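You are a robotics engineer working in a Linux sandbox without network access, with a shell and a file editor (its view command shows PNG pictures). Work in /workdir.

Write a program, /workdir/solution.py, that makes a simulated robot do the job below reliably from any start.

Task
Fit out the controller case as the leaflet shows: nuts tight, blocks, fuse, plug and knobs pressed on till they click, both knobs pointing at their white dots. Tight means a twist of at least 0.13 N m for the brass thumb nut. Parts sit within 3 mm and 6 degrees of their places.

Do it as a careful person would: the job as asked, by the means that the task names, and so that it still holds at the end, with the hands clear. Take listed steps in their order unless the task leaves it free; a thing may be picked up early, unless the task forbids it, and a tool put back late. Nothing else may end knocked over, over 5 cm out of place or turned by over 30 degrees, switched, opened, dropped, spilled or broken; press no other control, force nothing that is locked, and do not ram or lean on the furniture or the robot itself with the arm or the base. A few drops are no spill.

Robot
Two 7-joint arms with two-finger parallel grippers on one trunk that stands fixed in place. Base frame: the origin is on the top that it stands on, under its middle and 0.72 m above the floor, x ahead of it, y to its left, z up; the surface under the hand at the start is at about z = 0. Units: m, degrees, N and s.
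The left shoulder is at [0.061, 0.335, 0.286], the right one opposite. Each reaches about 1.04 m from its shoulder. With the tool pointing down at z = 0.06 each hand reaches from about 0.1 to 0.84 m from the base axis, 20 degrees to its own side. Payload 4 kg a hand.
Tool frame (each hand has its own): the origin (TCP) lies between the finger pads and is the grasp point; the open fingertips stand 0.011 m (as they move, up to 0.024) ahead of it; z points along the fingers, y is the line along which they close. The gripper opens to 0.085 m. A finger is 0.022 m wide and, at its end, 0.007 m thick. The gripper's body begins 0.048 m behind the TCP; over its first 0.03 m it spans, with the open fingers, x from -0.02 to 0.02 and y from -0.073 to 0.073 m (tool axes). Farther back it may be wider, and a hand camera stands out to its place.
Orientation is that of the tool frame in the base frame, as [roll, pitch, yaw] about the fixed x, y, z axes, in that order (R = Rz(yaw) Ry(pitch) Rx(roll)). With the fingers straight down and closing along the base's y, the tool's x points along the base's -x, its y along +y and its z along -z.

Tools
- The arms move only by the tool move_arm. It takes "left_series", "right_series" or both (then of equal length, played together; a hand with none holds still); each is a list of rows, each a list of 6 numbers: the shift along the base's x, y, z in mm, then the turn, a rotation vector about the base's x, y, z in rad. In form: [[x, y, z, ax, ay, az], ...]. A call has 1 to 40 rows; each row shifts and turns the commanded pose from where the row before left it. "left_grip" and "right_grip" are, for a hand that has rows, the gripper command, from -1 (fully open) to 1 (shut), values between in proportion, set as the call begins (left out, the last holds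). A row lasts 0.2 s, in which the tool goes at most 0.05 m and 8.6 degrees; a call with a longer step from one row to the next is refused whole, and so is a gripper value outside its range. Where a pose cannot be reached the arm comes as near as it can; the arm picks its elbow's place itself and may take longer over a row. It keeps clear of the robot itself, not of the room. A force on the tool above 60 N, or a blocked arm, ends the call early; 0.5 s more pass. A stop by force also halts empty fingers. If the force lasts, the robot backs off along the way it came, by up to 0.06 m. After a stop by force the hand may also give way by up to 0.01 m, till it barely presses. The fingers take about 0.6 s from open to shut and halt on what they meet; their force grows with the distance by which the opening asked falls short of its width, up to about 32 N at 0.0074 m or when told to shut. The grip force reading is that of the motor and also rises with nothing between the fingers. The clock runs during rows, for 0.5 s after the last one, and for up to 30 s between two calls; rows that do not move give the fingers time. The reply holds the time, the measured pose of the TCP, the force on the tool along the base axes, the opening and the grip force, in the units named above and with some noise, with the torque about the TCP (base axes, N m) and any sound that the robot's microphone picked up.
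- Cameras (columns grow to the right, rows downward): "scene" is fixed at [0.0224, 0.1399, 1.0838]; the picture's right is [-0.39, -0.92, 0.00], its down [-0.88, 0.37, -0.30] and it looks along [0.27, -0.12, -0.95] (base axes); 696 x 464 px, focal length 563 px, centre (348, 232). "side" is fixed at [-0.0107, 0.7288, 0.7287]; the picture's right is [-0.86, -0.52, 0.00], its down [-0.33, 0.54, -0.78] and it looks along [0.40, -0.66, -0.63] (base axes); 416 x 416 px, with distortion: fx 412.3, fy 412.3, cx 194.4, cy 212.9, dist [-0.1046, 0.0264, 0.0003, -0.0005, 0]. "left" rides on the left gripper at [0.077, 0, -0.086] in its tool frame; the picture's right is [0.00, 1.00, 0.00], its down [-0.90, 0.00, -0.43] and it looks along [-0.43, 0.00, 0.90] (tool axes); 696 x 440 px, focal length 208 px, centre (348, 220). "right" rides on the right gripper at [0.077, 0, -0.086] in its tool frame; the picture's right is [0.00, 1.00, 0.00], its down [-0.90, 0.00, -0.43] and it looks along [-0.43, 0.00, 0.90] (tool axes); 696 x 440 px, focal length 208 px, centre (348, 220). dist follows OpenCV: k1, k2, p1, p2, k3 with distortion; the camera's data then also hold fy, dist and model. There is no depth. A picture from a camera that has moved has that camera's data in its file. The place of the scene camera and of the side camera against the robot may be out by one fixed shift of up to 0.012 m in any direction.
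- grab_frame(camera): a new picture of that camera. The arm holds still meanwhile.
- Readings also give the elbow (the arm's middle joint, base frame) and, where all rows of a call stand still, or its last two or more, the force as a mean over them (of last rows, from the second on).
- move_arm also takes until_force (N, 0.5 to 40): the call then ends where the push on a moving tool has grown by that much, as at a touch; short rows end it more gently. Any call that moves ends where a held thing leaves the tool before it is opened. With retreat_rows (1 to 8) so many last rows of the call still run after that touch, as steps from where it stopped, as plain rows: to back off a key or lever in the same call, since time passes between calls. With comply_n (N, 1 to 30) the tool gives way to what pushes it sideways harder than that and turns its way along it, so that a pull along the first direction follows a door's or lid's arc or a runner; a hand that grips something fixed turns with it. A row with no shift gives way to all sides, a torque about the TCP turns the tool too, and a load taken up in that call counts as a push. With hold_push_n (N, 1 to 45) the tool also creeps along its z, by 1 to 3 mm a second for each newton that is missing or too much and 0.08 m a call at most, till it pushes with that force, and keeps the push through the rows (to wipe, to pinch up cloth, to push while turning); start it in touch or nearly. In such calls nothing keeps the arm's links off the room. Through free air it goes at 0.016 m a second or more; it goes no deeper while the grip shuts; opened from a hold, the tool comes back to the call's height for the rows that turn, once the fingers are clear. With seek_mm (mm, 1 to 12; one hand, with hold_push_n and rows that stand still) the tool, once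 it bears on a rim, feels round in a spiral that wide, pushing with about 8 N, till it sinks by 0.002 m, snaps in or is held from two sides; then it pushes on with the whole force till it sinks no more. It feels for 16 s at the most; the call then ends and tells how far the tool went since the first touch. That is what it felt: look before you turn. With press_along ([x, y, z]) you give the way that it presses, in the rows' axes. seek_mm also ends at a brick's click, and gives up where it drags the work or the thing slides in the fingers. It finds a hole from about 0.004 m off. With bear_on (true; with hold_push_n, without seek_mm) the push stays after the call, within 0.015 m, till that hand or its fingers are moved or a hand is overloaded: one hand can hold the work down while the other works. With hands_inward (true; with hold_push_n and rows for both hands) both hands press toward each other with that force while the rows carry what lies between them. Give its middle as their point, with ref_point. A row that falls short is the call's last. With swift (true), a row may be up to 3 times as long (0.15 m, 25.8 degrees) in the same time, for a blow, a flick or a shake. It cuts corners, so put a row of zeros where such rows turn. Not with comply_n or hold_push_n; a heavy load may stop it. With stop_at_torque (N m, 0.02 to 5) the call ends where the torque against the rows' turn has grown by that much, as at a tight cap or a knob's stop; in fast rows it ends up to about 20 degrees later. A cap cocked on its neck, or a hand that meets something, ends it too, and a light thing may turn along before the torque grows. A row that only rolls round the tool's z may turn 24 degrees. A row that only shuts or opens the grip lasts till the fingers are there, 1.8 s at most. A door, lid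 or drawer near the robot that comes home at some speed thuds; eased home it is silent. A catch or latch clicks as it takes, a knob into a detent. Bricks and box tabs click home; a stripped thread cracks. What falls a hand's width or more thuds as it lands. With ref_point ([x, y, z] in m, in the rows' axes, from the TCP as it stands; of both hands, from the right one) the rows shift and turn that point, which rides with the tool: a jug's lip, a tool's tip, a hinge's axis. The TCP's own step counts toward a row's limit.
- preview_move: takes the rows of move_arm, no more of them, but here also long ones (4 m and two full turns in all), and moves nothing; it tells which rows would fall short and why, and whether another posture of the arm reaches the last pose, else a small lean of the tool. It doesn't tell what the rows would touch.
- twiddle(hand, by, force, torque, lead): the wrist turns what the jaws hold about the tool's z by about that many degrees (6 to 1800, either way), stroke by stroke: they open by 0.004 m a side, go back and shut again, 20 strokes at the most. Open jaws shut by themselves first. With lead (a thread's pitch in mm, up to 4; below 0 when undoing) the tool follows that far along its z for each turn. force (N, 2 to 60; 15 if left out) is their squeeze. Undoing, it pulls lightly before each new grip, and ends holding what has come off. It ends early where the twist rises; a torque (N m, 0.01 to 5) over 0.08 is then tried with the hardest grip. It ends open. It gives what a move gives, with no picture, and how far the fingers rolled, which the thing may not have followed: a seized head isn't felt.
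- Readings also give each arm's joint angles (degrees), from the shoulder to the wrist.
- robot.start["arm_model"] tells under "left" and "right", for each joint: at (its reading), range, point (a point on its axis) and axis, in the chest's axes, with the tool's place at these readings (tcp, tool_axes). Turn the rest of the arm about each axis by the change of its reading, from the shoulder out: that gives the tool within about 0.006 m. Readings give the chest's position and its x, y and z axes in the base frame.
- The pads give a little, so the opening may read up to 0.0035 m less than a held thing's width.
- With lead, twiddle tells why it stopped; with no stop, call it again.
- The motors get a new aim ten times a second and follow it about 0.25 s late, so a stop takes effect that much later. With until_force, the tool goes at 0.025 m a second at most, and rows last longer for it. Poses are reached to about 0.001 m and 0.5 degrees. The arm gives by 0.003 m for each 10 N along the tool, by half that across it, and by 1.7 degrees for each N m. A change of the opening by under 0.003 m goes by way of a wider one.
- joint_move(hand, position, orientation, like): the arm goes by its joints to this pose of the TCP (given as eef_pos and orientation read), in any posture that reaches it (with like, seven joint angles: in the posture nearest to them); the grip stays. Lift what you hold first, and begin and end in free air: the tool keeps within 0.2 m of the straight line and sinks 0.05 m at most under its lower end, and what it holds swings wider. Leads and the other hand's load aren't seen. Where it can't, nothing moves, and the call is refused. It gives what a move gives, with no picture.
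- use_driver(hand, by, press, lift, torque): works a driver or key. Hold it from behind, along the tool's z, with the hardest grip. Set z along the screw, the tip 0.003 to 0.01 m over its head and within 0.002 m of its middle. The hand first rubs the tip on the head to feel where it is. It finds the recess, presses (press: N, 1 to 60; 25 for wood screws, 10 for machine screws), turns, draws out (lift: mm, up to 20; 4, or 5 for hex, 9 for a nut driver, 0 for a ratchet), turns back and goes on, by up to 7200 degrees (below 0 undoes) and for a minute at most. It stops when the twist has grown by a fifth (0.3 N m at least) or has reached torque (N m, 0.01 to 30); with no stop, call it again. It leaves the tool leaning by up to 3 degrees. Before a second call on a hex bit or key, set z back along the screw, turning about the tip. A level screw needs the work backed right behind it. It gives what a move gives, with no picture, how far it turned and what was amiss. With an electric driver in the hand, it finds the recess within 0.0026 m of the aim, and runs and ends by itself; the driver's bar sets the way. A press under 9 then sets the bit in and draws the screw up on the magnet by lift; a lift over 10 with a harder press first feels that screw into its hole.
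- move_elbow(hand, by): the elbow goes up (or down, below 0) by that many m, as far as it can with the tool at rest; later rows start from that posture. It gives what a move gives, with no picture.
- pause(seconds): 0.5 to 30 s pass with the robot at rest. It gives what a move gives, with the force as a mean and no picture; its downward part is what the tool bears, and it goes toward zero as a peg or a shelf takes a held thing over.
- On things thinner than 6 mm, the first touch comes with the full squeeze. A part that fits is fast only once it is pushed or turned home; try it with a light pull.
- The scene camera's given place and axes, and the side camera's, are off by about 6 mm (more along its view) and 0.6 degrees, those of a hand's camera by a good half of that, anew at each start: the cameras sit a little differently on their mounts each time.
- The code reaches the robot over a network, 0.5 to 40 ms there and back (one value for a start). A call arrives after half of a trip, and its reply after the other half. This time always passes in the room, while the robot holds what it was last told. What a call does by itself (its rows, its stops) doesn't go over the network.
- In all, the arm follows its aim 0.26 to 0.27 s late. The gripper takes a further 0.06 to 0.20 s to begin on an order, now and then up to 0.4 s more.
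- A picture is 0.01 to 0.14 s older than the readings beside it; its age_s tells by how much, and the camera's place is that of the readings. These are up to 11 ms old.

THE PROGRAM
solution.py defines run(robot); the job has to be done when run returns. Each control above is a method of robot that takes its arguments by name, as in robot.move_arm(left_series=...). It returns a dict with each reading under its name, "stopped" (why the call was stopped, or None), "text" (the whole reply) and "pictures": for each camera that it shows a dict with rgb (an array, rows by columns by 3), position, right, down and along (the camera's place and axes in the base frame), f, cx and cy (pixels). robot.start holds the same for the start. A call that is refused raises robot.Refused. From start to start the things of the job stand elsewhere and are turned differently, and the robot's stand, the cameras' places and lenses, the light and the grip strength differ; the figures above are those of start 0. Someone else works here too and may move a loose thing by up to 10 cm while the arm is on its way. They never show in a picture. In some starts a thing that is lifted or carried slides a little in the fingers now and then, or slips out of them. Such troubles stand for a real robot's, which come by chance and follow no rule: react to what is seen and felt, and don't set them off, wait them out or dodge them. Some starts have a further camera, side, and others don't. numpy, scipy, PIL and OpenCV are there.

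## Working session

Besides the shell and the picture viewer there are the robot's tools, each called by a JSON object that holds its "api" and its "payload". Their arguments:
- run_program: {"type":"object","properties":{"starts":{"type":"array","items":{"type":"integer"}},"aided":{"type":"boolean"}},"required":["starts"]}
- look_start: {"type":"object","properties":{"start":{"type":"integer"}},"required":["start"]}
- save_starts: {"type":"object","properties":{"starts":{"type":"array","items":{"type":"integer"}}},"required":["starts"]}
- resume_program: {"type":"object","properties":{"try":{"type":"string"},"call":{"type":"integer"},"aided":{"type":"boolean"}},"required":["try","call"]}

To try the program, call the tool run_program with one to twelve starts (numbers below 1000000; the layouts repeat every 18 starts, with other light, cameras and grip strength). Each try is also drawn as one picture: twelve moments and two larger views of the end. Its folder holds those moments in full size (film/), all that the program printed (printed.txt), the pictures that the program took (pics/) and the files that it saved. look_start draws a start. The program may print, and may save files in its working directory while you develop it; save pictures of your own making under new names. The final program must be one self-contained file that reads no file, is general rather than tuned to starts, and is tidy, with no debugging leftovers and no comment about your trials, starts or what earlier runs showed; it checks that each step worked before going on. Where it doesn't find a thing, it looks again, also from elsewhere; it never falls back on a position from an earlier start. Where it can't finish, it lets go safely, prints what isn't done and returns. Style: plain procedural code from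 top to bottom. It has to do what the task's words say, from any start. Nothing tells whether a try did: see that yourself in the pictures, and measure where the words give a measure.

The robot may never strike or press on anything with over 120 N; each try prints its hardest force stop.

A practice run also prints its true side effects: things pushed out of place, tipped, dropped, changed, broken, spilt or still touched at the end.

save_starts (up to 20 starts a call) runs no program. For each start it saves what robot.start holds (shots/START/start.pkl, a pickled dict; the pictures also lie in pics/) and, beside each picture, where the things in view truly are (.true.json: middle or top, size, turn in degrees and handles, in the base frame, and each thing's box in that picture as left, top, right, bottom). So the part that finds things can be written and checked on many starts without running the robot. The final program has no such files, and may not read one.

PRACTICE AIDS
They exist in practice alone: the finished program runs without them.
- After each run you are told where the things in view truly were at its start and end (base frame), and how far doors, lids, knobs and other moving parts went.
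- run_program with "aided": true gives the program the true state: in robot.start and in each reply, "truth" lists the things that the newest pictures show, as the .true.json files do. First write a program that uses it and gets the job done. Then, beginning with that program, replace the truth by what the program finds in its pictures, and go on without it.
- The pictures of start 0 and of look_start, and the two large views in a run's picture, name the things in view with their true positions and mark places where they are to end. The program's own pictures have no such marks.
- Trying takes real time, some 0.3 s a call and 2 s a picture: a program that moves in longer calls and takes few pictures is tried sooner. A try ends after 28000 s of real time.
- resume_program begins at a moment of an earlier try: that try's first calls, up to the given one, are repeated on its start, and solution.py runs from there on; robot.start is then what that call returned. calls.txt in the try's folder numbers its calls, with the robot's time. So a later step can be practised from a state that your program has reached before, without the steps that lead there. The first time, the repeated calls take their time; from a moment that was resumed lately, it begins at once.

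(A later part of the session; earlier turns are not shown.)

```bash
cd /workdir; ls runs | tail -12; wc -l src/*; cat tmp/f.sh; cat tmp/build.sh
```

```text
038_start81
038_start83
038_start87
038_start88
039_start102
039_start103
039_start90
039_start91
039_start93
039_start94
039_start96
039_start97
  122 src/a_base.py
  275 src/b_arm.py
   69 src/c_look.py
  122 src/c_see.py
  222 src/d_shape.py
  193 src/d_think.py
   88 src/d_where.py
  579 src/e_job.py
   28 src/f_main.py
 1698 total
f () 
{ 
    awk -v a=$2 -v b=$3 '$1>=a && $1<=b' runs/$1/ev.txt | sed -E "s/; the commanded pose is now the measured one//; s/; the commanded pose.*\[\] \[/ [/; s/stopped in row/row/; s/\((left|right) hand\)//; s/move_arm//; s/'//g; s/ +/ /g; s/the force on the tool changed by as much as was asked/touch/; s/it sank and bears again, or is held from two sides/sank/;s/; the commanded pose is now t//" | cut -c1-170;
    echo
}
cd /workdir; cat src/a_base.py src/b_arm.py src/c_look.py src/c_see.py src/d_shape.py src/d_think.py src/d_where.py src/e_job.py src/f_main.py > solution.py
[ "$1" = dev ] && cat tmp/devlog.py >> solution.py
python -c "exec(open('/workdir/solution.py').read())"
```

```bash
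cd /workdir; cat src/e_job.py
```

```text
# ---------------------------------------------------------------- choosing grasps

def upright(T):
    return T[2, 2] > 0.9


def lean_of(T):
    return np.degrees(np.arccos(np.clip(-T[2, 2], -1, 1)))


def height_of(kind, T):
    up = np.abs(T[2, :3])
    if kind in ROUND:
        up = np.array([norm(up[:2]), 0, up[2]])
    return min(up @ SIZE[kind], 17.6 if kind == "nut" else np.inf)


def spans(thing, firm):
    """Where the fingers can close on a thing: heading, width, offset along its side, and skew.

    A firm grasp is square and covers the side. The plug is pinched beside its lead, or a little away from it.
    """
    R, size, loose = thing.T[:3, :3], SIZE[thing.kind], not firm and thing.kind != "board"
    if thing.kind in ROUND and abs(R[2, 2]) > 0.9:
        return [(across, size[0], offset, 0) for across in range(0, 360, 15) for offset in (0, -6, 6)[:1 + 2 * loose]]
    if thing.kind in ROUND:
        R = np.c_[(0, 0, 1), np.cross(R[:, 2], (0, 0, 1)), R[:, 2]]
    offsets = [(0, -4, 4, -8, 8) if loose else (0,)] * 2 + [(0, -4, 4, -8, 8) if loose else ()]
    if thing.kind == "plug":
        offsets[0] = (-14, 14) if loose else ()
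        offsets[1] = (4,) if firm and upright(thing.T) else offsets[1]
    if thing.kind == "board":
        offsets[1] = ()
    return [(heading(side * R[:, i]) + skew, size[i], side * offset, abs(skew)) for i in range(3) if abs(R[2, i]) < 0.5
            for side in (1, -1) for offset in offsets[i] for skew in (0, -15, 15)[:1 + 2 * loose]]


def room(hand, T, gap, boxes):
    """The clearance at a low tool pose and at hover height over it; below zero if it won't do."""
    low, balls = solve(hand, T), gripper(gap)
    high, points = None if low is None else solve(hand, at_height(T, HOVER)), apply(T, balls[:, :3])
    across_wall = len(set(in_case(points[points[:, 2] < RIM + 3]))) > 1
    if high is None or np.abs(high - low).max() > 45 or points[:, 2].min() < 1.5 or across_wall:
        return -1.0
    return min(clearance(hand, q, balls, boxes) for q in (low, high))


def lead_met(lead, balls, above):
    """How many points of the lead are at the balls, or up to so far above them."""
    balls = balls[balls[:, 2] - balls[:, 3] < lead[:, 2].max(initial=0) + 5]
    over = lead[:, 2:] - balls[:, 2]
    return (np.hypot(cdist(lead[:, :2], balls[:, :2]), over - np.clip(over, 0, above)) < balls[:, 3] + 5).any(1).sum()


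def approach(thing, way, lead):
    """Cost and start of the last leg to a grasp: straight down or, to pass the lead, along or across the fingers."""
    fingers = np.vstack([carried(way.take, gripper(gap)) for gap in (way.gap, way.width)])
    body = np.vstack([carried(thing.T @ np.diag([k, k, k, 1]), outline(thing.kind)) for k in (0.3, 1)])
    lifted = fingers if thing.kind == "plug" else np.vstack([fingers, body])
    least, best = lead_met(lead, lifted, 200), np.zeros(3)
    side = way.take[:3, 0] * (35, 35, 0) / norm(way.take[:2, 0])
    for entry, moving in ((-40 * way.take[:3, 2], lifted), (side + (0, 0, 4), fingers), (-side + (0, 0, 4), fingers)):
        met = least and lead_met(lead - entry, lifted, 200)
        if met < least:
            met += max(lead_met(lead - entry * share, moving, 0) for share in np.linspace(0, 1, 5))
        if met < least and all(room(way.hand, leg @ way.take, way.gap, way.boxes) > 2
                               and distance(carried(leg, body), way.boxes) > 2
                               for leg in (shift(*entry / 2), shift(*entry))):
            least, best = met, entry
    return (300 if thing.kind == "plug" else SNAG) * (least > 0) + min(10 * least, 500) + norm(best), best


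def alike(T, other):
    return norm((T - other)[:3, 3]) < 10 and abs(T[:3, 1] @ other[:3, 1]) > 0.93 and T[:3, 2] @ other[:3, 2] > 0.98


def grasp_poses(thing, leans, firm):
    """Tool poses for taking a thing, each with the width to be gripped, the skew, and a cost for being off true."""
    height = height_of(thing.kind, thing.T)
    tips = 12 if thing.kind == "board" else np.clip(height - 11, 3, 8) if upright(thing.T) else 2.5
    tips = thing.T[2, 3] - height / 2 + max(tips, 4.2 * in_case(thing.T[:3, 3]))
    for (across, width, offset, skew), lean in itertools.product(spans(thing, firm), leans):
        c, s = np.cos(np.radians(lean)), np.sin(np.radians(lean))
        middle = flat(*thing.T[:2, 3], across - 90, tips + 9 * c + 11 * abs(s))
        for back in (0, 3, 6, 9) if lean and not offset and not upright(thing.T) else (0,):
            T = middle @ shift(offset - back * np.sign(s)) @ turn("y", -lean) @ DOWN @ shift(z=-15)
            yield T, width, skew, 10 * (2 * back + abs(offset) + skew) + 4 * abs(lean)


def grasps(thing, leans, firm):
    """The ways in which the hands can take a thing where it lies: the handiest first, and those that failed last."""
    lead = S.lead[(S.lead[:, 2] > 15) & (norm(S.lead - thing.T[:3, 3], axis=1) < 170)]
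    lead, ways, plug = np.unique(np.round(lead / 3), axis=0) * 3, [], thing.kind == "plug"
    for hand in S.hands:
        boxes = obstacles(hand, thing)
        for T, width, skew, cost in grasp_poses(thing, leans, firm):
            for spare in (20, 12) if skew else (10, 7) if firm and plug else (20, 12, 7):
                free = room(hand, T, width + spare, boxes)
                if free > max(0, 1 + spare / 5 - S.troubles / 2):
                    way = SimpleNamespace(hand=hand, take=T, width=width, gap=width + spare, grasp=gripped(thing, T),
                                          slack=(6 if firm else 12) if skew or plug else 1.5, boxes=boxes)
                    way.cost, way.entry = approach(thing, way, lead)
                    way.cost += cost + 6 * (20 - spare) - 6 * min(free, 10) + effort(hand, T)
                    way.cost += np.random.uniform(0, 40 * S.troubles) + 2000 * sum(alike(T, F) for F in S.failed)
                    ways.append(way)
                    break
    return sorted(ways, key=lambda way: way.cost)


def effort(hand, T):
    """A cost for the way to a tool pose, for changing arms, and for a wrist that is turned over."""
    q = solve(hand, T)
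    return np.abs(q - joints(hand)).max() / 4 + 40 * (hand != S.working) + 4 * max(0, abs(q[4]) - 90)


def gripped(thing, tool):
    """The thing's pose in the tool frame, once the fingers have centred and squared it."""
    H = inv(tool) @ thing.T
    H[1, 3] = 0
    axis = H[:3, np.abs(H[1, :3]).argmax()]
    if thing.kind in ROUND and abs(H[1, 2]) < 0.7:
        axis = np.array([0, 1, 0]) - H[1, 2] * H[:3, 2]
    square = Rotation.align_vectors([[0, np.sign(axis[1]), 0]], [axis])[0]
    H[:3, :3] = square.as_matrix() @ H[:3, :3]
    return H


def bearing(p):
    """The direction in which a place lies from the switch, against the case's x."""
    return (heading(apply(inv(S.case), (*p[:2], 0)) - SWITCH) + 90) % 360 - 90


def bend(plug):
    """How far the plug is turned away from the line of its lead; the lead's last bit tells which way round."""
    R = inv(S.case) @ plug.T
    angle = wrap(heading((R[0, 0] + R[1, 1], R[1, 0] - R[0, 1])) - bearing(plug.T[:3, 3]))
    near = apply(inv(plug.T), S.lead[norm(S.lead - plug.T[:3, 3], axis=1) < 40])
    return angle - 360 * np.sign(angle) * (abs(angle) > 110 and near[:, 1].sum() * angle < 0)


def turned(way, put):
    """How far the hand turns about the vertical between taking and putting, counting whole turns."""
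    path = [links(way.hand, q)[2] for q in np.linspace(solve(way.hand, way.take), solve(way.hand, put), 12)]
    return sum(wrap(heading(b[:2, 1]) - heading(a[:2, 1])) for a, b in zip(path, path[1:]))


def fitting_plan(thing, seats):
    """Cost, way and seat for bringing a thing straight to one of the seats, without winding up the lead."""
    plans, plug = [], thing.kind == "plug"
    wound = bearing(thing.T[:3, 3]) + bend(thing) if plug else 0
    for leans in ((0,), (15, -15, 30, -30), (45, -45), (58, -58, 68, -68))[:3 + plug]:
        for way, seat in itertools.product(grasps(thing, leans, True)[:60], seats):
            put = seat @ inv(way.grasp)
            free = room(way.hand, put, way.width + 8, way.boxes) if lean_of(put) <= STEEPEST[thing.kind] else -1
            if free < 1.5 or plug and abs(wound + turned(way, put)) > 150 + 50 * S.troubles:
                continue
            start, end = (SIDE[way.hand] * solve(way.hand, T)[6] for T in (way.take, put))
            cost = way.cost + 4 * lean_of(put) - 6 * min(free, 8) + abs(end - start) / 4
            cost += 600 * any(solve(way.hand, at_height(seat @ turn("z", error) @ inv(way.grasp), HOVER)) is None
                              for error in (-15, 15))
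            if thing.kind != "nut" or -150 < end < -95:
                plans.append((cost, way, seat))
        if any(cost < 300 for cost, _, _ in plans):
            break
    return min(plans, key=lambda plan: plan[0], default=NO_PLAN)


def swung_lead(plug, spot):
    """Where the lead may lie once the plug has been moved round the switch to this spot."""
    switch = apply(S.case, SWITCH)
    sway = shift(*switch) @ turn("z", bearing(spot) - bearing(plug.T[:3, 3])) @ shift(*-switch)
    return np.vstack([apply(sway, S.lead), np.linspace(switch, (*spot[:2], 13), 40)])


def free_spots(thing):
    """Bare places on the bench, well apart, where a thing can be set down; the handiest first.

    The plug, which its lead easily tips over, goes no farther than it takes to get the lead off the other parts.
    """
    boxes, need = obstacles(S.working, thing), 140 if thing.kind == "board" else 45
    others = [(other.T[:2, 3], 25) for other in S.things if other is not thing]
    others += [(p[:2], 4) for colour, places in S.hints.items() for p in places[:3 * (colour != "white")]]
    taken = np.vstack([S.clutter] + [p for p, _ in others] + [p[:2] for p in S.hints.get("white", [])[:2]])

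    def cost(p):
        if thing.kind != "plug":
            return norm(p - S.case[:3, 3]) + norm(p - thing.T[:3, 3]) / 2
        lead = swung_lead(thing, p)[:, :2]
        in_the_way = sum(weight * max(0, 50 - norm(lead - q, axis=1).min()) for q, weight in others)
        return norm(p - thing.T[:3, 3]) + in_the_way

    local = grid(np.arange(-200, 161, 20), np.arange(-400, 341, 20), [5])
    local = local[np.abs(local[:, 1]) > 125 + need]
    if thing.kind == "plug":
        radius = np.clip(norm((thing.T[:3, 3] - apply(S.case, SWITCH))[:2]), 190, 240)
        local = np.vstack([circle(radius + more, 72, 5)[4:25] for more in (0, 20, -25)]) + np.r_[SWITCH[:2], 0]
    spots = []
    for p in sorted(apply(S.case, local), key=cost):
        if len(spots) == 12 or any(norm(p[:2] - spot) < 40 for spot in spots):
            continue
        bare = min(distance(np.r_[p, 0][None], boxes), norm(taken - p[:2], axis=1).min()) > need
        if bare and (thing.kind == "plug" or norm(S.lead[:, :2] - p[:2], axis=1).min(initial=np.inf) > need):
            spots.append(p[:2])
    return spots


def awkwardness(kind, T):
    """How far a part that lies so is from upright, from 0 to 2; the plug is hardest to right from its end."""
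    return 1 - T[2, 2] - 0.35 * abs(T[2, 0]) * (kind == "plug")


def landing(thing, grasp, spot, yaw):
    """The least awkward pose in which the wrist can release a thing so held, with the fingers just off the bench."""
    side = 0 if abs(grasp[1, 2]) > 0.7 else 2
    leans = wrap(heading((-grasp[2, side], -grasp[0, side])) + 90 * np.arange(4))
    T = min((turn("z", yaw) @ turn("y", -lean) @ DOWN @ grasp for lean in leans if abs(lean) < 50),
            key=lambda T: awkwardness(thing.kind, T))
    T[:3, 3] = *spot, 0
    return at_height(T, max(height_of(thing.kind, T) / 2, 2 - carried(T @ inv(grasp), gripper(0))[:, 2].min()))


def movings(thing, leans):
    """The ways to take a thing so that it can be set down again, one of each sort, with the awkwardness then left."""
    ways = {}
    for way in grasps(thing, leans, False):
        goal = landing(thing, way.grasp, (0, 0), 0)
        way.left = awkwardness(thing.kind, goal)
        if goal[2, 3] - height_of(thing.kind, goal) / 2 < 4.5:
            ways.setdefault((way.hand, round(way.take[2, 0], 1), heading(way.take[:2, 1]) // 40), way)
    return list(ways.values())


def promising(thing, T, seats):
    """Whether a thing at this pose could be brought to one of the seats or, if it isn't upright, nearer to that."""
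    now = thing.T, S.lead
    thing.T, S.lead = T, S.lead[:0] if thing.kind == "plug" else S.lead
    plan = fitting_plan(thing, seats) if upright(T) else staging_plan(thing, seats, righting=True)
    thing.T, S.lead = now
    return plan[0] < SNAG / 2


def winds_lead(plug, twist, most):
    """Whether so much turn of the plug against its lead is more than allowed, or bends the lead too far."""
    return abs(twist) > most + 40 * S.troubles or abs(twist) > 20 and abs(twist + bend(plug)) > 150


def staging_plan(thing, seats, righting=False):
    """Cost, way and goal for moving a thing to a free spot; a promising one, if seats are given."""
    plug, better, useless = thing.kind == "plug", awkwardness(thing.kind, thing.T) - 0.3, set()
    ways = [way for way in movings(thing, (45, -45) if righting else (0, 15, -15, 30, -30, 45, -45))
            if way.left < better or not righting]
    for way in ways:
        way.cost += 1500 * way.left * (bool(seats) or not plug)
    spots = free_spots(thing)[:3 if righting else 12] if ways else []
    pairs = itertools.product(sorted(ways, key=lambda way: way.cost)[:80], enumerate(spots))
    for way, (i, spot) in sorted(pairs, key=lambda pair: pair[0].cost + 25 * pair[1][0]):
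        sway = plug * (bearing(spot) - bearing(thing.T[:3, 3]))
        for spin in SPINS:
            goal = landing(thing, way.grasp, spot, heading(way.take[:2, 1]) - 90 + sway + spin)
            put, sort = goal @ inv(way.grasp), (i, spin if plug or not upright(goal) else 0, round(way.left, 1))
            idle = norm(spot - thing.T[:2, 3]) < 25 and spin == 0 and way.left > better
            if idle or sort in useless or room(way.hand, put, way.width + 10, way.boxes) < 5:
                continue
            if abs(solve(way.hand, put)[4]) > 110 + 20 * S.troubles:
                continue
            if plug and winds_lead(thing, turned(way, put) - sway, 140 if seats else 20):
                continue
            if not seats or promising(thing, goal, seats):
                return way.cost, way, goal
            useless.add(sort)
    return NO_PLAN


def neighbour(thing):
    """The loose part next to a thing, just looked at, or None."""
    near = [other for other in S.things if other is not thing and apart(other, thing) < 70]
    other = min(near, key=lambda other: apart(other, thing), default=None)
    return other and inspect(other.T[:3, 3], other.kind)


# ---------------------------------------------------------------- taking and setting down

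def sink(hand, depth, force):
    """Go straight down, or till something pushes back."""
    slide(hand, (0, 0, -depth), step=3.0, until_force=force)


def confirm(hand, thing):
    """Take a last look at a thing from just above it."""
    view = take_picture(hand)
    seen = polish(thing.kind, thing.T, [view], (1.5, 1.5, 0, 0, 0, 3))
    if seen.quality < 0.45 * thing.quality or apart(seen, thing) > 3:
        raise Trouble(f"the {thing.kind} isn't where it was")
    thing.T = pointing(seen.T, view)[0] if thing.kind == "knob" and upright(seen.T) else seen.T


def pick(thing, way):
    """Take the thing this way and lift it."""
    hand, aside = way.hand, shift(*way.entry[:2])
    S.failed.append(way.take)
    take_turn(hand)
    grip(hand, way.gap)
    travel(hand, at_height(aside @ way.take, HOVER))
    step_to(hand, shift(z=45) @ aside @ way.take)
    before = thing.T
    confirm(hand, thing)
    spin = heading((thing.T @ inv(before))[:2, 0])
    if thing.kind in ROUND and abs(before[2, 2]) > 0.9:
        if thing.kind == "knob" and upright(before) and abs(spin) > 15:
            raise Trouble("the knob points elsewhere than it seemed to")
        spin = 0
    take = flat(*thing.T[:2, 3], spin) @ shift(*-before[:2, 3]) @ way.take
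    step_to(hand, shift(z=max(28, way.entry[2])) @ aside @ take)
    for leg in ((0, 0, min(0, way.entry[2] - 28)), -way.entry):
        if any(leg) and slide(hand, leg, step=3.0, until_force=5):
            break
    if norm(where(hand)[:3, 3] - take[:3, 3]) > 4.5:
        raise Trouble(f"the fingers met something beside the {thing.kind}")
    grip(hand, 0)
    if not -max(2, way.slack - 4) < opening(hand) - way.width < way.slack:
        grip(hand, way.gap)
        raise Trouble(f"the fingers didn't close on the {thing.kind} alone")
    S.failed.pop()
    thing.grasp, thing.gap, S.held = gripped(thing, where(hand)), opening(hand), thing
    if any(slide(hand, leg, step=4.0, until_force=12) for leg in (way.entry, (0, 0, 20)) if any(leg)):
        let_go(hand, thing)
        S.failed.append(way.take)
        raise Trouble(f"the {thing.kind} doesn't come free")
    S.clutter = S.clutter[norm(S.clutter - thing.T[:2, 3], axis=1) > (150 if thing.kind == "board" else 32)]
    rise(hand)


def check_hold(hand, thing):
    """See whether the held thing has slid; a small slide, which shows across the line of sight, is allowed for."""
    tool = where(hand)
    seen = polish(thing.kind, tool @ thing.grasp, [take_picture(hand)], (1.5, 0, 1.5, 0, 2.5, 0), tool)
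    now, sight = inv(tool) @ seen.T, thing.grasp[:3, 3] - LENS
    across = np.cross((0, -1, 0), sight) / norm(sight)
    moved, share = across @ (now - thing.grasp)[:3, 3], across @ -tool[2, :3]
    slid = moved * share / (share ** 2 + 0.05)
    tipped = np.degrees(Rotation.from_matrix((now @ inv(thing.grasp))[:3, :3]).magnitude())
    if seen.quality < 0.45 or abs(moved) > 3.2 or tipped > (15 if thing.kind == "nut" else 10):
        raise Trouble(f"the {thing.kind} has shifted in the fingers")
    if abs(slid) > 1.5:
        thing.grasp = shift(*-slid * tool[2, :3]) @ thing.grasp


def bring(hand, thing, goal, above):
    """Carry the held thing to a height over its goal."""
    travel(hand, at_height(goal @ inv(thing.grasp), HOVER), thing)
    step_to(hand, shift(z=above) @ goal @ inv(thing.grasp))


def let_go(hand, thing):
    thing.T, S.held = where(hand) @ thing.grasp, None
    grip(hand, thing.gap + 9)
    slide(hand, -30 * where(hand)[:3, 2], step=8.0)
    rise(hand)


def set_down(hand, thing, goal):
    bring(hand, thing, goal, 16)
    sink(hand, 22, 3)
    if thing.kind == "plug":
        S.lead = swung_lead(thing, goal[:3, 3])
    let_go(hand, thing)


def recover():
    """After a mishap: raise the hand, and put down what it holds."""
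    hand, thing = S.working, S.held
    S.aim[hand] = where(hand)
    rise(hand)
    if thing is not None:
        boxes, now = obstacles(hand, thing), heading(where(hand)[:2, 1]) - 90
        for spot, yaw in itertools.product(free_spots(thing), SPINS):
            goal = landing(thing, thing.grasp, spot, now + yaw)
            put = goal @ inv(thing.grasp)
            if room(hand, put, thing.gap + 10, boxes) > 5:
                return set_down(hand, thing, goal)
        raise Trouble(f"there is no room to put the {thing.kind} down")


# ---------------------------------------------------------------- fitting

def over_seat(hand, thing, seat):
    return (where(hand) @ thing.grasp)[2, 3] - seat[2, 3]


def offer(hand, thing, seat):
    """Hold the part a little over its seat, allowing for how it sits in the fingers."""
    above = 20 if thing.kind in ("board", "knob") else 16
    bring(hand, thing, seat, above + 10)
    check_hold(hand, thing)
    step_to(hand, shift(z=above) @ seat @ inv(thing.grasp))
    S.clicked = False


def grip_again(hand, thing, T):
    """Close the fingers on a part that sits on the board at this pose, as they held it before."""
    take_turn(hand)
    rise(hand)
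    grip(hand, thing.gap + 9)
    travel(hand, at_height(T @ inv(thing.grasp), HOVER))
    step_to(hand, shift(z=22) @ T @ inv(thing.grasp))
    sink(hand, 22, 5)
    grip(hand, 0)
    if abs(opening(hand) - thing.gap) > 4 or over_seat(hand, thing, T) > 5:
        grip(hand, thing.gap + 9)
        raise Trouble(f"the fingers didn't get the {thing.kind} again")


def feel_in(hand, force, reach):
    """Feel round for the hole, and push the held part into it."""
    down = {} if lean_of(where(hand)) < 3 else {"press_along": [0, 0, -1]}
    rows(hand, [np.zeros(6)] * 2, hold_push_n=force, seek_mm=reach, **down)


def lay_board(hand, thing, seat):
    sink(hand, 26, 7)
    if over_seat(hand, thing, seat) > 3:
        feel_in(hand, 7, 4)
    if over_seat(hand, thing, seat) > 4:
        raise Trouble("the board doesn't go over the studs")
    let_go(hand, thing)


def twist_withstood(hand):
    """The most twist that the gripped nut withstands while the fingers turn on slowly over its facets."""
    twists = [0]
    roll(hand, 120, 3, stop_at_torque=0.25)
    while len(twists) < 25 and max(twists) < 0.2:
        roll(hand, 3, 3)
        twists.append(S.reply[hand + "_torque"][2])
    return max(twists)


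def tighten(hand, home):
    """Run a started nut down stroke by stroke from this tool pose, and twist it tight."""
    seated, twists = False, []
    for _ in range(22):
        grip(hand, 25)
        roll(hand, 20 - (heading(home[:2, 1]) - heading(where(hand)[:2, 1]) + 20) % 360, 14)
        if twists and (twists[-1] > TIGHT + 0.04 or sum(twist >= TIGHT for twist in twists) > 2):
            return
        slide(hand, (home - S.aim[hand])[:3, 3])
        grip(hand, 0)
        if opening(hand) < 12:
            grip(hand, 25)
            raise Trouble("the nut is gone from its stud")
        if seated:
            twists.append(twist_withstood(hand))
            seated = twists[-1] > TIGHT / 2
        else:
            seated = roll(hand, min(280, 160 - SIDE[hand] * joints(hand)[6]), 14, stop_at_torque=0.1)
    grip(hand, 25)
    raise Failure("a nut didn't come tight")


def screw_on(hand, thing, seat):
    """Set a nut on its stud, turn it till the thread holds against a pull, and tighten it."""
    sink(hand, max(over_seat(hand, thing, seat), 1), 3)
    if over_seat(hand, thing, seat) > 6:
        feel_in(hand, 5, 3)
    T = where(hand) @ thing.grasp
    if norm(T[:2, 3] - seat[:2, 3]) > 3:
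        raise Trouble("the nut came down beside its stud")
    home = flat(*(T + seat)[:2, 3] / 2, heading(where(hand)[:2, 1]) - 90, seat[2, 3] + 22) @ DOWN
    rows(hand, [[0, 0, 0, 0, 0, -np.radians(8)]] * 30, hold_push_n=4, stop_at_torque=0.2,
         ref_point=((T - where(hand))[:3, 3] / 1000).tolist())
    if slide(hand, (0, 0, 6), step=1.0, until_force=4) is None:
        raise Trouble("the nut's thread didn't take")
    thing.T, S.held = seat, None
    tighten(hand, home)
    rise(hand)


def press_on(hand, thing, seat):
    """Press a block, the fuse, a knob or the plug on till it clicks."""
    sink(hand, over_seat(hand, thing, seat) + 7, 12)
    if not S.clicked:
        slide(hand, (0, 0, 3))
        feel_in(hand, 16, 3)
    if not S.clicked:
        raise Trouble(f"the {thing.kind} didn't click home")
    slide(hand, (0, 0, -3))
    let_go(hand, thing)


def set_pointer(hand, thing, seat):
    """Look at a fitted knob from its dot's side, and turn it till it points there."""
    eyes = apply(seat, grid((-75, -95), (-12, 0, 12), (155, 180)))
    for attempt in range(6):
        view = look(seat[:3, 3], eyes, [hand]) or look(seat[:3, 3], eyes, S.hands)
        if view is None:
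            break
        T, match = pointing(polish("knob", seat, [view], (1, 1, 0, 0, 0, 0)).T, view)
        error = heading((inv(seat) @ T)[:2, 0])
        if match < 0.75:
            break
        if abs(error) < 2 + attempt / 3:
            return
        grip_again(hand, thing, shift(z=1) @ seat)
        rows(hand, [[0, 0, 0, 0, 0, -np.radians(np.clip(error, -30, 30)) / 6]] * 6,
             ref_point=((seat - where(hand))[:3, 3] / 1000).tolist())
        grip(hand, 24)
        slide(hand, (0, 0, 25), step=8.0)
        rise(hand)
    raise Trouble("the knob doesn't point at its dot")


def height_seen(thing, seat, count):
    """How far over its seat a part shows in so many views, noting just where it is; infinite if it isn't there."""
    views = look_around(seat[:3, 3], (260,) if thing.kind == "board" else (230,), count)
    if not views:
        return np.inf
    spread = (1, 1, 1.5, 0, 0, 0 if thing.kind in ROUND else 1)
    seen = best_of([polish(thing.kind, shift(z=z) @ seat, views, spread) for z in (0, 5, 10)])
    off = inv(seat) @ seen.T
    if seen.quality < 0.75 or norm(off[:2, 3]) > 2.5 or abs(heading(off[:2, 0])) > 5:
        return np.inf
    thing.T = seen.T
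    return abs(off[2, 3])


def check_seat(thing, seat):
    if all(height_seen(thing, seat, count) > 2.3 for count in (3 if thing.kind == "board" else 2, 3)):
        raise Trouble(f"the {thing.kind} doesn't sit right")


def fetch(kind, seats):
    """Take a part of this kind for a seat, and give hand, part and seat; or only move it, or what hinders it."""
    thing = locate(kind)
    (cost, way, goal), direct = fitting_plan(thing, seats), True
    if cost > SNAG / 2:
        staging = staging_plan(thing, seats)
        if staging[0] < cost - SNAG / 2:
            (cost, way, goal), direct = staging, False
    if way is None or cost > SNAG / 2 and S.cleared < 2:
        S.cleared += 1
        thing = locate("plug") if way else neighbour(thing) or thing
        (_, way, goal), direct = staging_plan(thing, []), False
    if way is None:
        raise Trouble(f"no hand can take the {kind} where it lies")
    pick(thing, way)
    return (way.hand, thing, goal) if direct else set_down(way.hand, thing, goal)


def fit(kind, seat):
    """Fetch a part of this kind and fasten it at its seat; after a trouble, go on from where the part is then."""
    yaws = {"nut": range(0, 360, 15), "block4": (0, 180), "block3": (0, 180), "fuse": (0, 180)}.get(kind, (0,))
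    S.troubles, S.cleared, S.failed, taken = 0, 0, [], None
    for _ in range(20):
        try:
            left_there = taken and kind != "board" and S.held is None
            recover()
            if left_there and height_seen(thing, goal, 3) < 14:
                grip_again(hand, thing, shift(*(thing.T - goal)[:3, 3]) @ goal)
                S.held = thing
            else:
                taken = None
                taken = fetch(kind, [seat @ turn("z", yaw) for yaw in yaws])
                if taken:
                    hand, thing, goal = taken
                    offer(hand, thing, goal)
            if taken:
                {"board": lay_board, "nut": screw_on}.get(kind, press_on)(hand, thing, goal)
                if kind == "knob":
                    set_pointer(hand, thing, goal)
                check_seat(thing, goal)
                S.things = [other for other in S.things if other is not thing]
                S.fitted.append(thing)
                return
        except Trouble as trouble:
            print(f"{kind}: {trouble}")
            S.troubles += 1
    raise Failure(f"the {kind} couldn't be fitted")
```

```bash
cd /workdir; cat src/a_base.py src/b_arm.py
```

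```text
"""Fit out the controller case: board, nuts, terminal blocks, fuse, knobs and plug.

Lengths are in mm, angles in degrees, and poses are 4 x 4 matrices in the base frame.
"""
import itertools
from types import SimpleNamespace

import cv2
import numpy as np
from scipy.ndimage import gaussian_filter1d
from scipy.optimize import least_squares, minimize
from scipy.spatial.distance import cdist
from scipy.spatial.transform import Rotation

inv = np.linalg.inv
norm = np.linalg.norm

# The case: origin on the bench under its middle, x away from the cable glands.
RIM = 78.0
CASE_HOLES = np.array([[x, y, RIM] for x in (-128.2, 128.2) for y in (-79.1, 79.1)])
SWITCH = np.array([-117.5, 57.0, 57.0])
LEAD_REACH = 310.0
FITTINGS = [((-164, -66, 0), (-140, -40, 54)), ((-171, -40, 0), (-140, 35, 61)),
            ((-168, 44, 0), (-140, 72, 58)), ((-134, 48, 0), (-108, 84, 60))]
FITTINGS += [((x - 10, y - 11, 0), (x + 10, y + 11, 4)) for x in (-105, 105) for y in (-101, 101)]
FITTINGS += [((x - 5, y - 3, 0), (x + 5, y + 3, 55)) for x in (-101, 121) for y in (-27, 27)]
BOARD_SEAT = (10.0, 0.0, 34.0)
BENCH = [(-30, -270), (-250, -220), (-290, 20), (-130, 230), (100, 230)]

# The board: origin in the middle of its upper face, x away from the green headers.
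RINGS = np.array([[-40.0, y, 0] for y in (-45, 0, 45)])
DOTS = np.array([[57.5, -50, 0], [7.5, -50, 0]])
SINK = (12.0, 0.0, 15.2)
COMPONENTS = [((-102, -78, -30), (102, 78, 1)), ((-1, 30, 0), (23, 69, 33)), ((86, 62, 0), (94, 70, 12)),
              ((66, -56, 0), (78, -44, 7)), ((16, -56, 0), (28, -44, 7)), ((69, -4, 0), (75, 4, 7)),
              ((63, 41, 0), (69, 55, 7)), ((-84, -68, 0), (-78, -36, 7)), ((-84, -11, 0), (-78, 11, 7)),
              ((-84, 36, 0), (-78, 68, 7))]

# Loose parts: origin in the middle; wire openings, pointer and lead face -x.
SIZE = {"nut": (18, 18, 15), "block4": (15, 38, 21), "block3": (15, 29, 21),
        "fuse": (13, 16, 22), "knob": (15, 15, 19), "plug": (13, 21, 18),
        "board": (34, 24, 36.6)}
ROUND = ("nut", "knob")
STEEPEST = {"nut": 2, "block4": 32, "block3": 32, "fuse": 32, "knob": 32, "plug": 47, "board": 32}

# The leaflet's steps after the board: part and the place of its middle on the board.
STEPS = [("nut", (-40, 0, 7.5)), ("nut", (-40, -45, 7.5)), ("nut", (-40, 45, 7.5)),
         ("block4", (-81, -52, 10.5)), ("block3", (-81, 0, 10.5)), ("block4", (-81, 52, 10.5)),
         ("fuse", (72, 0, 11)), ("knob", (72, -50, 17)), ("knob", (22, -50, 17)),
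         ("plug", (66, 48, 9))]

SIDE = {"left": 1, "right": -1}
HOVER = 140.0
TIGHT = 0.13
SPINS = (0, 45, -45, 90, -90, 135, -135, 180)
SNAG = 10000  # the cost of a grasp that may catch the lead
NO_PLAN = (np.inf, None, None)

S = SimpleNamespace()


class Trouble(Exception):
    """An attempt went wrong; the step may be tried again."""


class Failure(Exception):
    """The job can't be finished."""


# ---------------------------------------------------------------- geometry

def shift(x=0.0, y=0.0, z=0.0):
    T = np.eye(4)
    T[:3, 3] = x, y, z
    return T


def turn(axis, angle):
    c, s = np.cos(np.radians(angle)), np.sin(np.radians(angle))
    i, j = {"x": (1, 2), "y": (2, 0), "z": (0, 1)}[axis]
    T = np.eye(4)
    T[i, i], T[i, j], T[j, i], T[j, j] = c, -s, s, c
    return T


def flat(x, y, yaw, z=0.0):
    return shift(x, y, z) @ turn("z", yaw)


def nudge(v):
    """The pose, or poses, of a shift v[:3] and a rotation vector v[3:]."""
    T = np.tile(np.eye(4), v.shape[:-1] + (1, 1))
    T[..., :3, 3], T[..., :3, :3] = v[..., :3], Rotation.from_rotvec(v[..., 3:], degrees=True).as_matrix()
    return T


def apply(T, points):
    return np.asarray(points, float) @ T[:3, :3].T + T[:3, 3]


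def heading(v):
    return np.degrees(np.arctan2(v[1], v[0]))


def wrap(angle):
    return (angle + 180) % 360 - 180


def at_height(T, z):
    return shift(z=z - T[2, 3]) @ T


def circle(radius, count, z=0.0):
    a = np.linspace(0, 2 * np.pi, count, endpoint=False)
    return np.c_[radius * np.cos(a), radius * np.sin(a), np.full(count, z)]


def grid(*axes):
    return np.stack(np.meshgrid(*axes, indexing="ij"), -1).reshape(-1, len(axes)).astype(float)


DOWN = turn("y", 180)


# ---------------------------------------------------------------- arm model

UPPER, FORE, WRIST = 420.8, 314.3, 309.5
LOW = np.array([-170, -120, -170, 8, -170, 12, -168])
HIGH = np.array([170, 120, 170, 143.5, 170, 114, 168])


def shoulder(hand):
    return np.array([60.0, 330.0 * SIDE[hand], 286.0])


def solve(hand, T):
    """Joint angles for a tool pose with the elbow up, or None."""
    s = SIDE[hand]
    w = T[:3, 3] - WRIST * T[:3, 2] - shoulder(hand)
    d = norm(w)
    if not abs(UPPER - FORE) < d < UPPER + FORE:
        return None
    q4 = np.degrees(np.arccos((d * d - UPPER ** 2 - FORE ** 2) / (2 * UPPER * FORE)))
    q2 = np.degrees(np.arccos(w[2] / d) - np.arccos((UPPER ** 2 + d * d - FORE ** 2) / (2 * UPPER * d)))
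    W = turn("y", -q2 - q4) @ turn("z", -heading(w)) @ T @ turn("z", 180)
    q5 = heading(W[:2, 2])
    W = turn("z", -q5) @ W
    q6 = heading((W[2, 2], W[0, 2]))
    q = np.array([-s * heading(w), q2, 0, q4, s * q5, q6, s * heading((W[1, 1], W[1, 0]))])
    return q if (q >= LOW).all() and (q <= HIGH).all() else None


def links(hand, q):
    """Elbow, wrist and tool pose at these joint angles."""
    s = SIDE[hand]
    E = shift(*shoulder(hand)) @ turn("z", -s * q[0]) @ turn("y", q[1]) @ shift(z=UPPER)
    W = E @ turn("z", s * q[2]) @ turn("y", q[3]) @ shift(z=FORE)
    T = W @ turn("z", s * q[4]) @ turn("y", q[5]) @ turn("z", s * q[6] + 180) @ shift(z=WRIST)
    return E[:3, 3], W[:3, 3], T


def gripper(gap):
    """Balls (x, y, z, radius) in the tool frame that outline the hand at this opening."""
    g = gap / 2
    rows = [(24, g + 7, 11), (17, g + 7, 11), (16, g + 14, 11), (6, g + 14, 11), (-4, g + 14, 11),
            (-14, g + 14, 11), (-21, g + 30, 19), (-36, g * 0.7 + 42, 19), (-52, g * 0.4 + 55, 19),
            (-70, 66, 19)]
    balls = [(a * half, b * y, z, 0) for z, outer, half in rows for y in (g, outer)
             for a in (-1, 0, 1) for b in (-1, 1)]
    balls += [(0, 0, -85, 40), (77, 0, -92, 26), (-36, 0, -100, 26), (52, 22, -150, 38), (52, -22, -150, 38)]
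    balls += [(0, 0, -z, 46) for z in (125, 165, 205, 245, 285)]
    return np.array(balls, float)


def box(T, low, high, upright_cylinder=False):
    low, high = np.array(low, float), np.array(high, float)
    return inv(T @ shift(*(low + high) / 2)), (high - low) / 2, upright_cylinder


def thing_boxes(thing):
    half = np.array(SIZE[thing.kind]) / 2
    found = [box(thing.T, -half, half, thing.kind in ROUND)]
    if thing.kind == "board":
        found += [box(thing.T @ inv(shift(*SINK)), low, high) for low, high in COMPONENTS]
    return found


def outline(kind):
    """Balls in a part's own frame that outline it."""
    if kind == "board":
        points = grid(np.linspace(-101, 101, 9), np.linspace(-77, 77, 7), [-3]) - SINK
    elif kind in ROUND:
        points = np.vstack([circle(SIZE[kind][0] / 2, 8, z * SIZE[kind][2] / 2) for z in (-1, 1)])
    else:
        points = grid((-0.5, 0.5), np.linspace(-0.5, 0.5, 5), (-0.5, 0.5)) * SIZE[kind]
    return np.c_[points, np.zeros(len(points))]


def fixtures(more=()):
    """Boxes for the robot's stand, the case, the leaflet, the walls, the rack and what is fitted."""
    eye = np.eye(4)
    found = [box(eye, (-100, -26, 0), (62, 26, 102)), box(eye, (-47, -47, 0), (47, 47, 45), True),
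             box(shift(-5, 0, 100) @ turn("y", -14), (-22, -22, 0), (22, 22, 900), True)]
    for name in SIDE:
        found.append(box(shift(*shoulder(name)), (-48, -48, -286), (48, 48, -90), True))
        found.append(box(shift(*shoulder(name)), (-68, -68, -90), (68, 68, 60), True))
    if S.case is not None:
        for s in (-1, 1):
            found.append(box(S.case @ shift(y=87 * s), (-134, -3, 0), (134, 3, RIM)))
            found.append(box(S.case @ shift(x=136.5 * s), (-3, -85, 0), (3, 85, RIM)))
            fence = max(680 + 120 * s, max(s * apply(inv(S.case), shoulder(name))[1] for name in SIDE) + 220)
            found.append(box(S.case @ shift(y=s * (fence + 300)), (-2000, -300, 0), (2000, 300, 2000)))
            found.append(box(S.case @ shift(x=s * 715 - 35), (-300, -2000, 0), (300, 2000, 2000)))
        found += [box(S.case, low, high) for low, high in FITTINGS]
        leaflet, half = (S.case @ shift(150), 320) if S.leaflet is None else (S.leaflet, 212)
        found.append(box(leaflet @ turn("y", 27), (0, -half, -20), (150, half, 300)))
    found += [piece for thing in S.fitted for piece in thing_boxes(thing)]
    return [np.array(column) for column in zip(*found, *more)]


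def obstacles(hand, but=None):
    """Boxes for all that this hand has to keep off when its turn comes, leaving out one thing."""
    found = [piece for thing in S.things if thing is not but for piece in thing_boxes(thing)]
    other = "left" if hand == "right" else "right"
    elbow, wrist, tool = links(other, S.rest[other] if other == S.working else joints(other))
    for a, b, r in ((shoulder(other), elbow, 65), (elbow, wrist, 60), (wrist, tool[:3, 3], 95)):
        along = flat(*a[:2], heading(b - a), a[2]) @ turn("y", heading(((b - a)[2], norm((b - a)[:2]))))
        found.append(box(along, (-r, -r, -50), (r, r, norm(b - a) + 30), True))
    return fixtures(found)


def distance(balls, boxes):
    """The least distance between any of the balls and any of the boxes."""
    frames, half, cylinder = boxes
    p = np.abs(balls[:, :3] @ frames[:, :3, :3].transpose(0, 2, 1) + frames[:, None, :3, 3])
    p[cylinder, :, 0] = np.hypot(p[cylinder, :, 0], p[cylinder, :, 1])
    p[cylinder, :, 1] = 0
    p -= half[:, None]
    return (norm(np.maximum(p, 0), axis=2) + np.minimum(p.max(2), 0) - balls[:, 3]).min()


def carried(T, balls):
    return np.c_[apply(T, balls[:, :3]), balls[:, 3]]


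def clearance(hand, q, balls, boxes):
    """The room left round the hand and forearm; thick parts count with a margin."""
    elbow, wrist, tool = links(hand, q)
    forearm = np.c_[np.linspace(elbow, wrist, 6), np.full(6, 52)]
    balls = np.vstack([carried(tool, balls), forearm])
    balls[balls[:, 3] > 0, 3] += 6
    return min(distance(balls, boxes), (balls[:, 2] - balls[:, 3]).min() + 10)


# ---------------------------------------------------------------- moving

def act(name, **arguments):
    S.reply = getattr(S.robot, name)(**arguments)
    S.clicked = S.clicked or any(line.startswith("heard") and ("snap" in line or "click" in line)
                                 for line in S.reply["text"].splitlines())
    thing = S.held
    if thing is not None and opening(S.working) < 8:
        S.aim[S.working] = where(S.working)
        thing.T, S.held = at_height(where(S.working) @ thing.grasp, 10), None
        grip(S.working, thing.gap)
        raise Trouble(f"the {thing.kind} slipped out of the fingers")
    if thing is not None:
        thing.gap = opening(S.working)
    return S.reply["stopped"]


def where(hand):
    T = shift(*np.array(S.reply[hand + "_eef_pos"]) * 1000)
    T[:3, :3] = Rotation.from_euler("xyz", S.reply[hand + "_orientation"], degrees=True).as_matrix()
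    return T


def joints(hand):
    return np.array(S.reply[hand + "_joint angles"])


def opening(hand):
    return S.reply[hand + "_finger_gap"] * 1000


def rows(hand, series, **options):
    """Play rows, and keep track of the commanded pose."""
    try:
        stopped = act("move_arm", **{hand + "_series": np.array(series, float).tolist()}, **options)
    except S.robot.Refused as refusal:
        raise Trouble(f"a move was refused: {refusal}")
    if stopped or options.get("hold_push_n"):
        S.aim[hand] = where(hand)
    else:
        for row in series:
            S.aim[hand][:3, 3] += row[:3]
            S.aim[hand][:3, :3] = Rotation.from_rotvec(row[3:]).as_matrix() @ S.aim[hand][:3, :3]
    return stopped


def slide(hand, by, step=20.0, **options):
    count = min(40, max(1, int(np.ceil(norm(by) / step))))
    return rows(hand, [np.r_[np.array(by) / count, 0, 0, 0]] * count, **options)


def roll(hand, angle, step, **options):
    """Turn the tool about its own axis, clockwise as seen from behind it."""
    count = max(1, int(np.ceil(abs(angle) / step)))
    return rows(hand, [np.r_[0, 0, 0, S.aim[hand][:3, 2] * np.radians(angle / count)]] * count, **options)


def grip(hand, gap):
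    rows(hand, [np.zeros(6)], **{hand + "_grip": float(np.clip(1 - gap / 42.5, -1, 1))})


def swing(hand, q):
    """Go by the joints to this posture; tells whether the robot took the order."""
    T = links(hand, q)[2]
    try:
        stopped = act("joint_move", hand=hand, position=(T[:3, 3] / 1000).tolist(), like=q.tolist(),
                      orientation=Rotation.from_matrix(T[:3, :3]).as_euler("xyz", degrees=True).tolist())
    except S.robot.Refused:
        return False
    S.aim[hand] = where(hand) if stopped else T
    if stopped:
        raise Trouble(f"the {hand} arm was stopped: {stopped}")
    return True


def step_to(hand, T):
    q = solve(hand, T)
    if q is None or not swing(hand, q):
        raise Trouble(f"a pose is beyond the {hand} arm")


def routes(hand, start, goal, balls, boxes, tries=0, reach=np.inf):
    """Lists of postures that lead clear of everything to the goal, within reach of the switch; the tries are random."""
    up = np.array([0, -1, 0, 0, 0, 0.5, 0])
    need = min(15, clearance(hand, start, balls, boxes) - 2, clearance(hand, goal, balls, boxes) - 2)
    middle = (start + goal) / 2
    ahead = [np.array([np.clip(q[0], -45, 45), 10, 0, 95, 0, 75, q[6]]) for q in (start, middle, goal)]
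    detours = [[], [middle + 3 * up], [middle + 8 * up], [middle + 20 * up], [start + 15 * up, goal + 15 * up],
               ahead[1:2], ahead[::2], [start + 30 * up, goal + 30 * up], [start + 15 * up, ahead[1], goal + 15 * up]]
    for i in range(tries):
        near = np.random.normal([start, middle, goal], np.random.random() * np.array([30, 20, 0, 30, 0, 15, 30]))
        detours.append([np.clip(q, LOW + 1, HIGH - 1) for q in (near[:1], near[1:2], near[2:], near[::2], near)[i % 5]])
    switch = np.zeros(3) if S.case is None else apply(S.case, SWITCH)
    for via in detours:
        stops, places = [start] + via + [goal], [links(hand, q)[2][:3, 3] for q in via]
        if all(p[2] > HOVER - 26 and norm(p - switch) < reach for p in places) and all(
                clearance(hand, q, balls, boxes) >= need for a, b in zip(stops, stops[1:])
                for q in np.linspace(a, b, 3 + int(np.abs(b - a).max() / 5))):
            yield stops[1:]


def travel(hand, T, load=None):
    """Go through free air to T, by another way if one is refused; load is the thing in the hand."""
    balls, goal, boxes = gripper(opening(hand)), solve(hand, T), obstacles(hand, load)
    if load is not None:
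        balls = np.vstack([balls, carried(load.grasp, outline(load.kind))])
    reach = LEAD_REACH if load is not None and load.kind == "plug" else np.inf
    for refused in range(0 if goal is None else 12):
        stops = next(itertools.islice(routes(hand, joints(hand), goal, balls, boxes, 1000, reach), refused, None), None)
        if stops is None:
            break
        if all(swing(hand, q) for q in stops):
            return
    raise Trouble(f"no free way for the {hand} arm")


def rise(hand):
    height = where(hand)[2, 3]
    if height < HOVER - 26:
        slide(hand, (0, 0, HOVER - height))


def rest_posture(hand):
    """The arm folded up beside its base, as far outward as there is room."""
    boxes = obstacles(hand)
    postures = [np.array([-outward, 5, 0, 112, 0, 63, 0]) for outward in (60, 45, 30, 15, 0)]
    return next((q for q in postures if clearance(hand, q, gripper(85), boxes) > 10), joints(hand))


def park(hand):
    rise(hand)
    q = np.r_[S.rest[hand][:6], np.clip(joints(hand)[6], -160, 160)]
    if clearance(hand, q, gripper(85), obstacles(hand)) < 5:
        q = S.rest[hand]
    if np.abs(q - joints(hand)).max() > 3:
        travel(hand, links(hand, q)[2])


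def take_turn(hand):
    """Let this arm work, with the other one out of its way."""
    if S.working != hand:
        park("left" if hand == "right" else "right")
        S.working = hand
```

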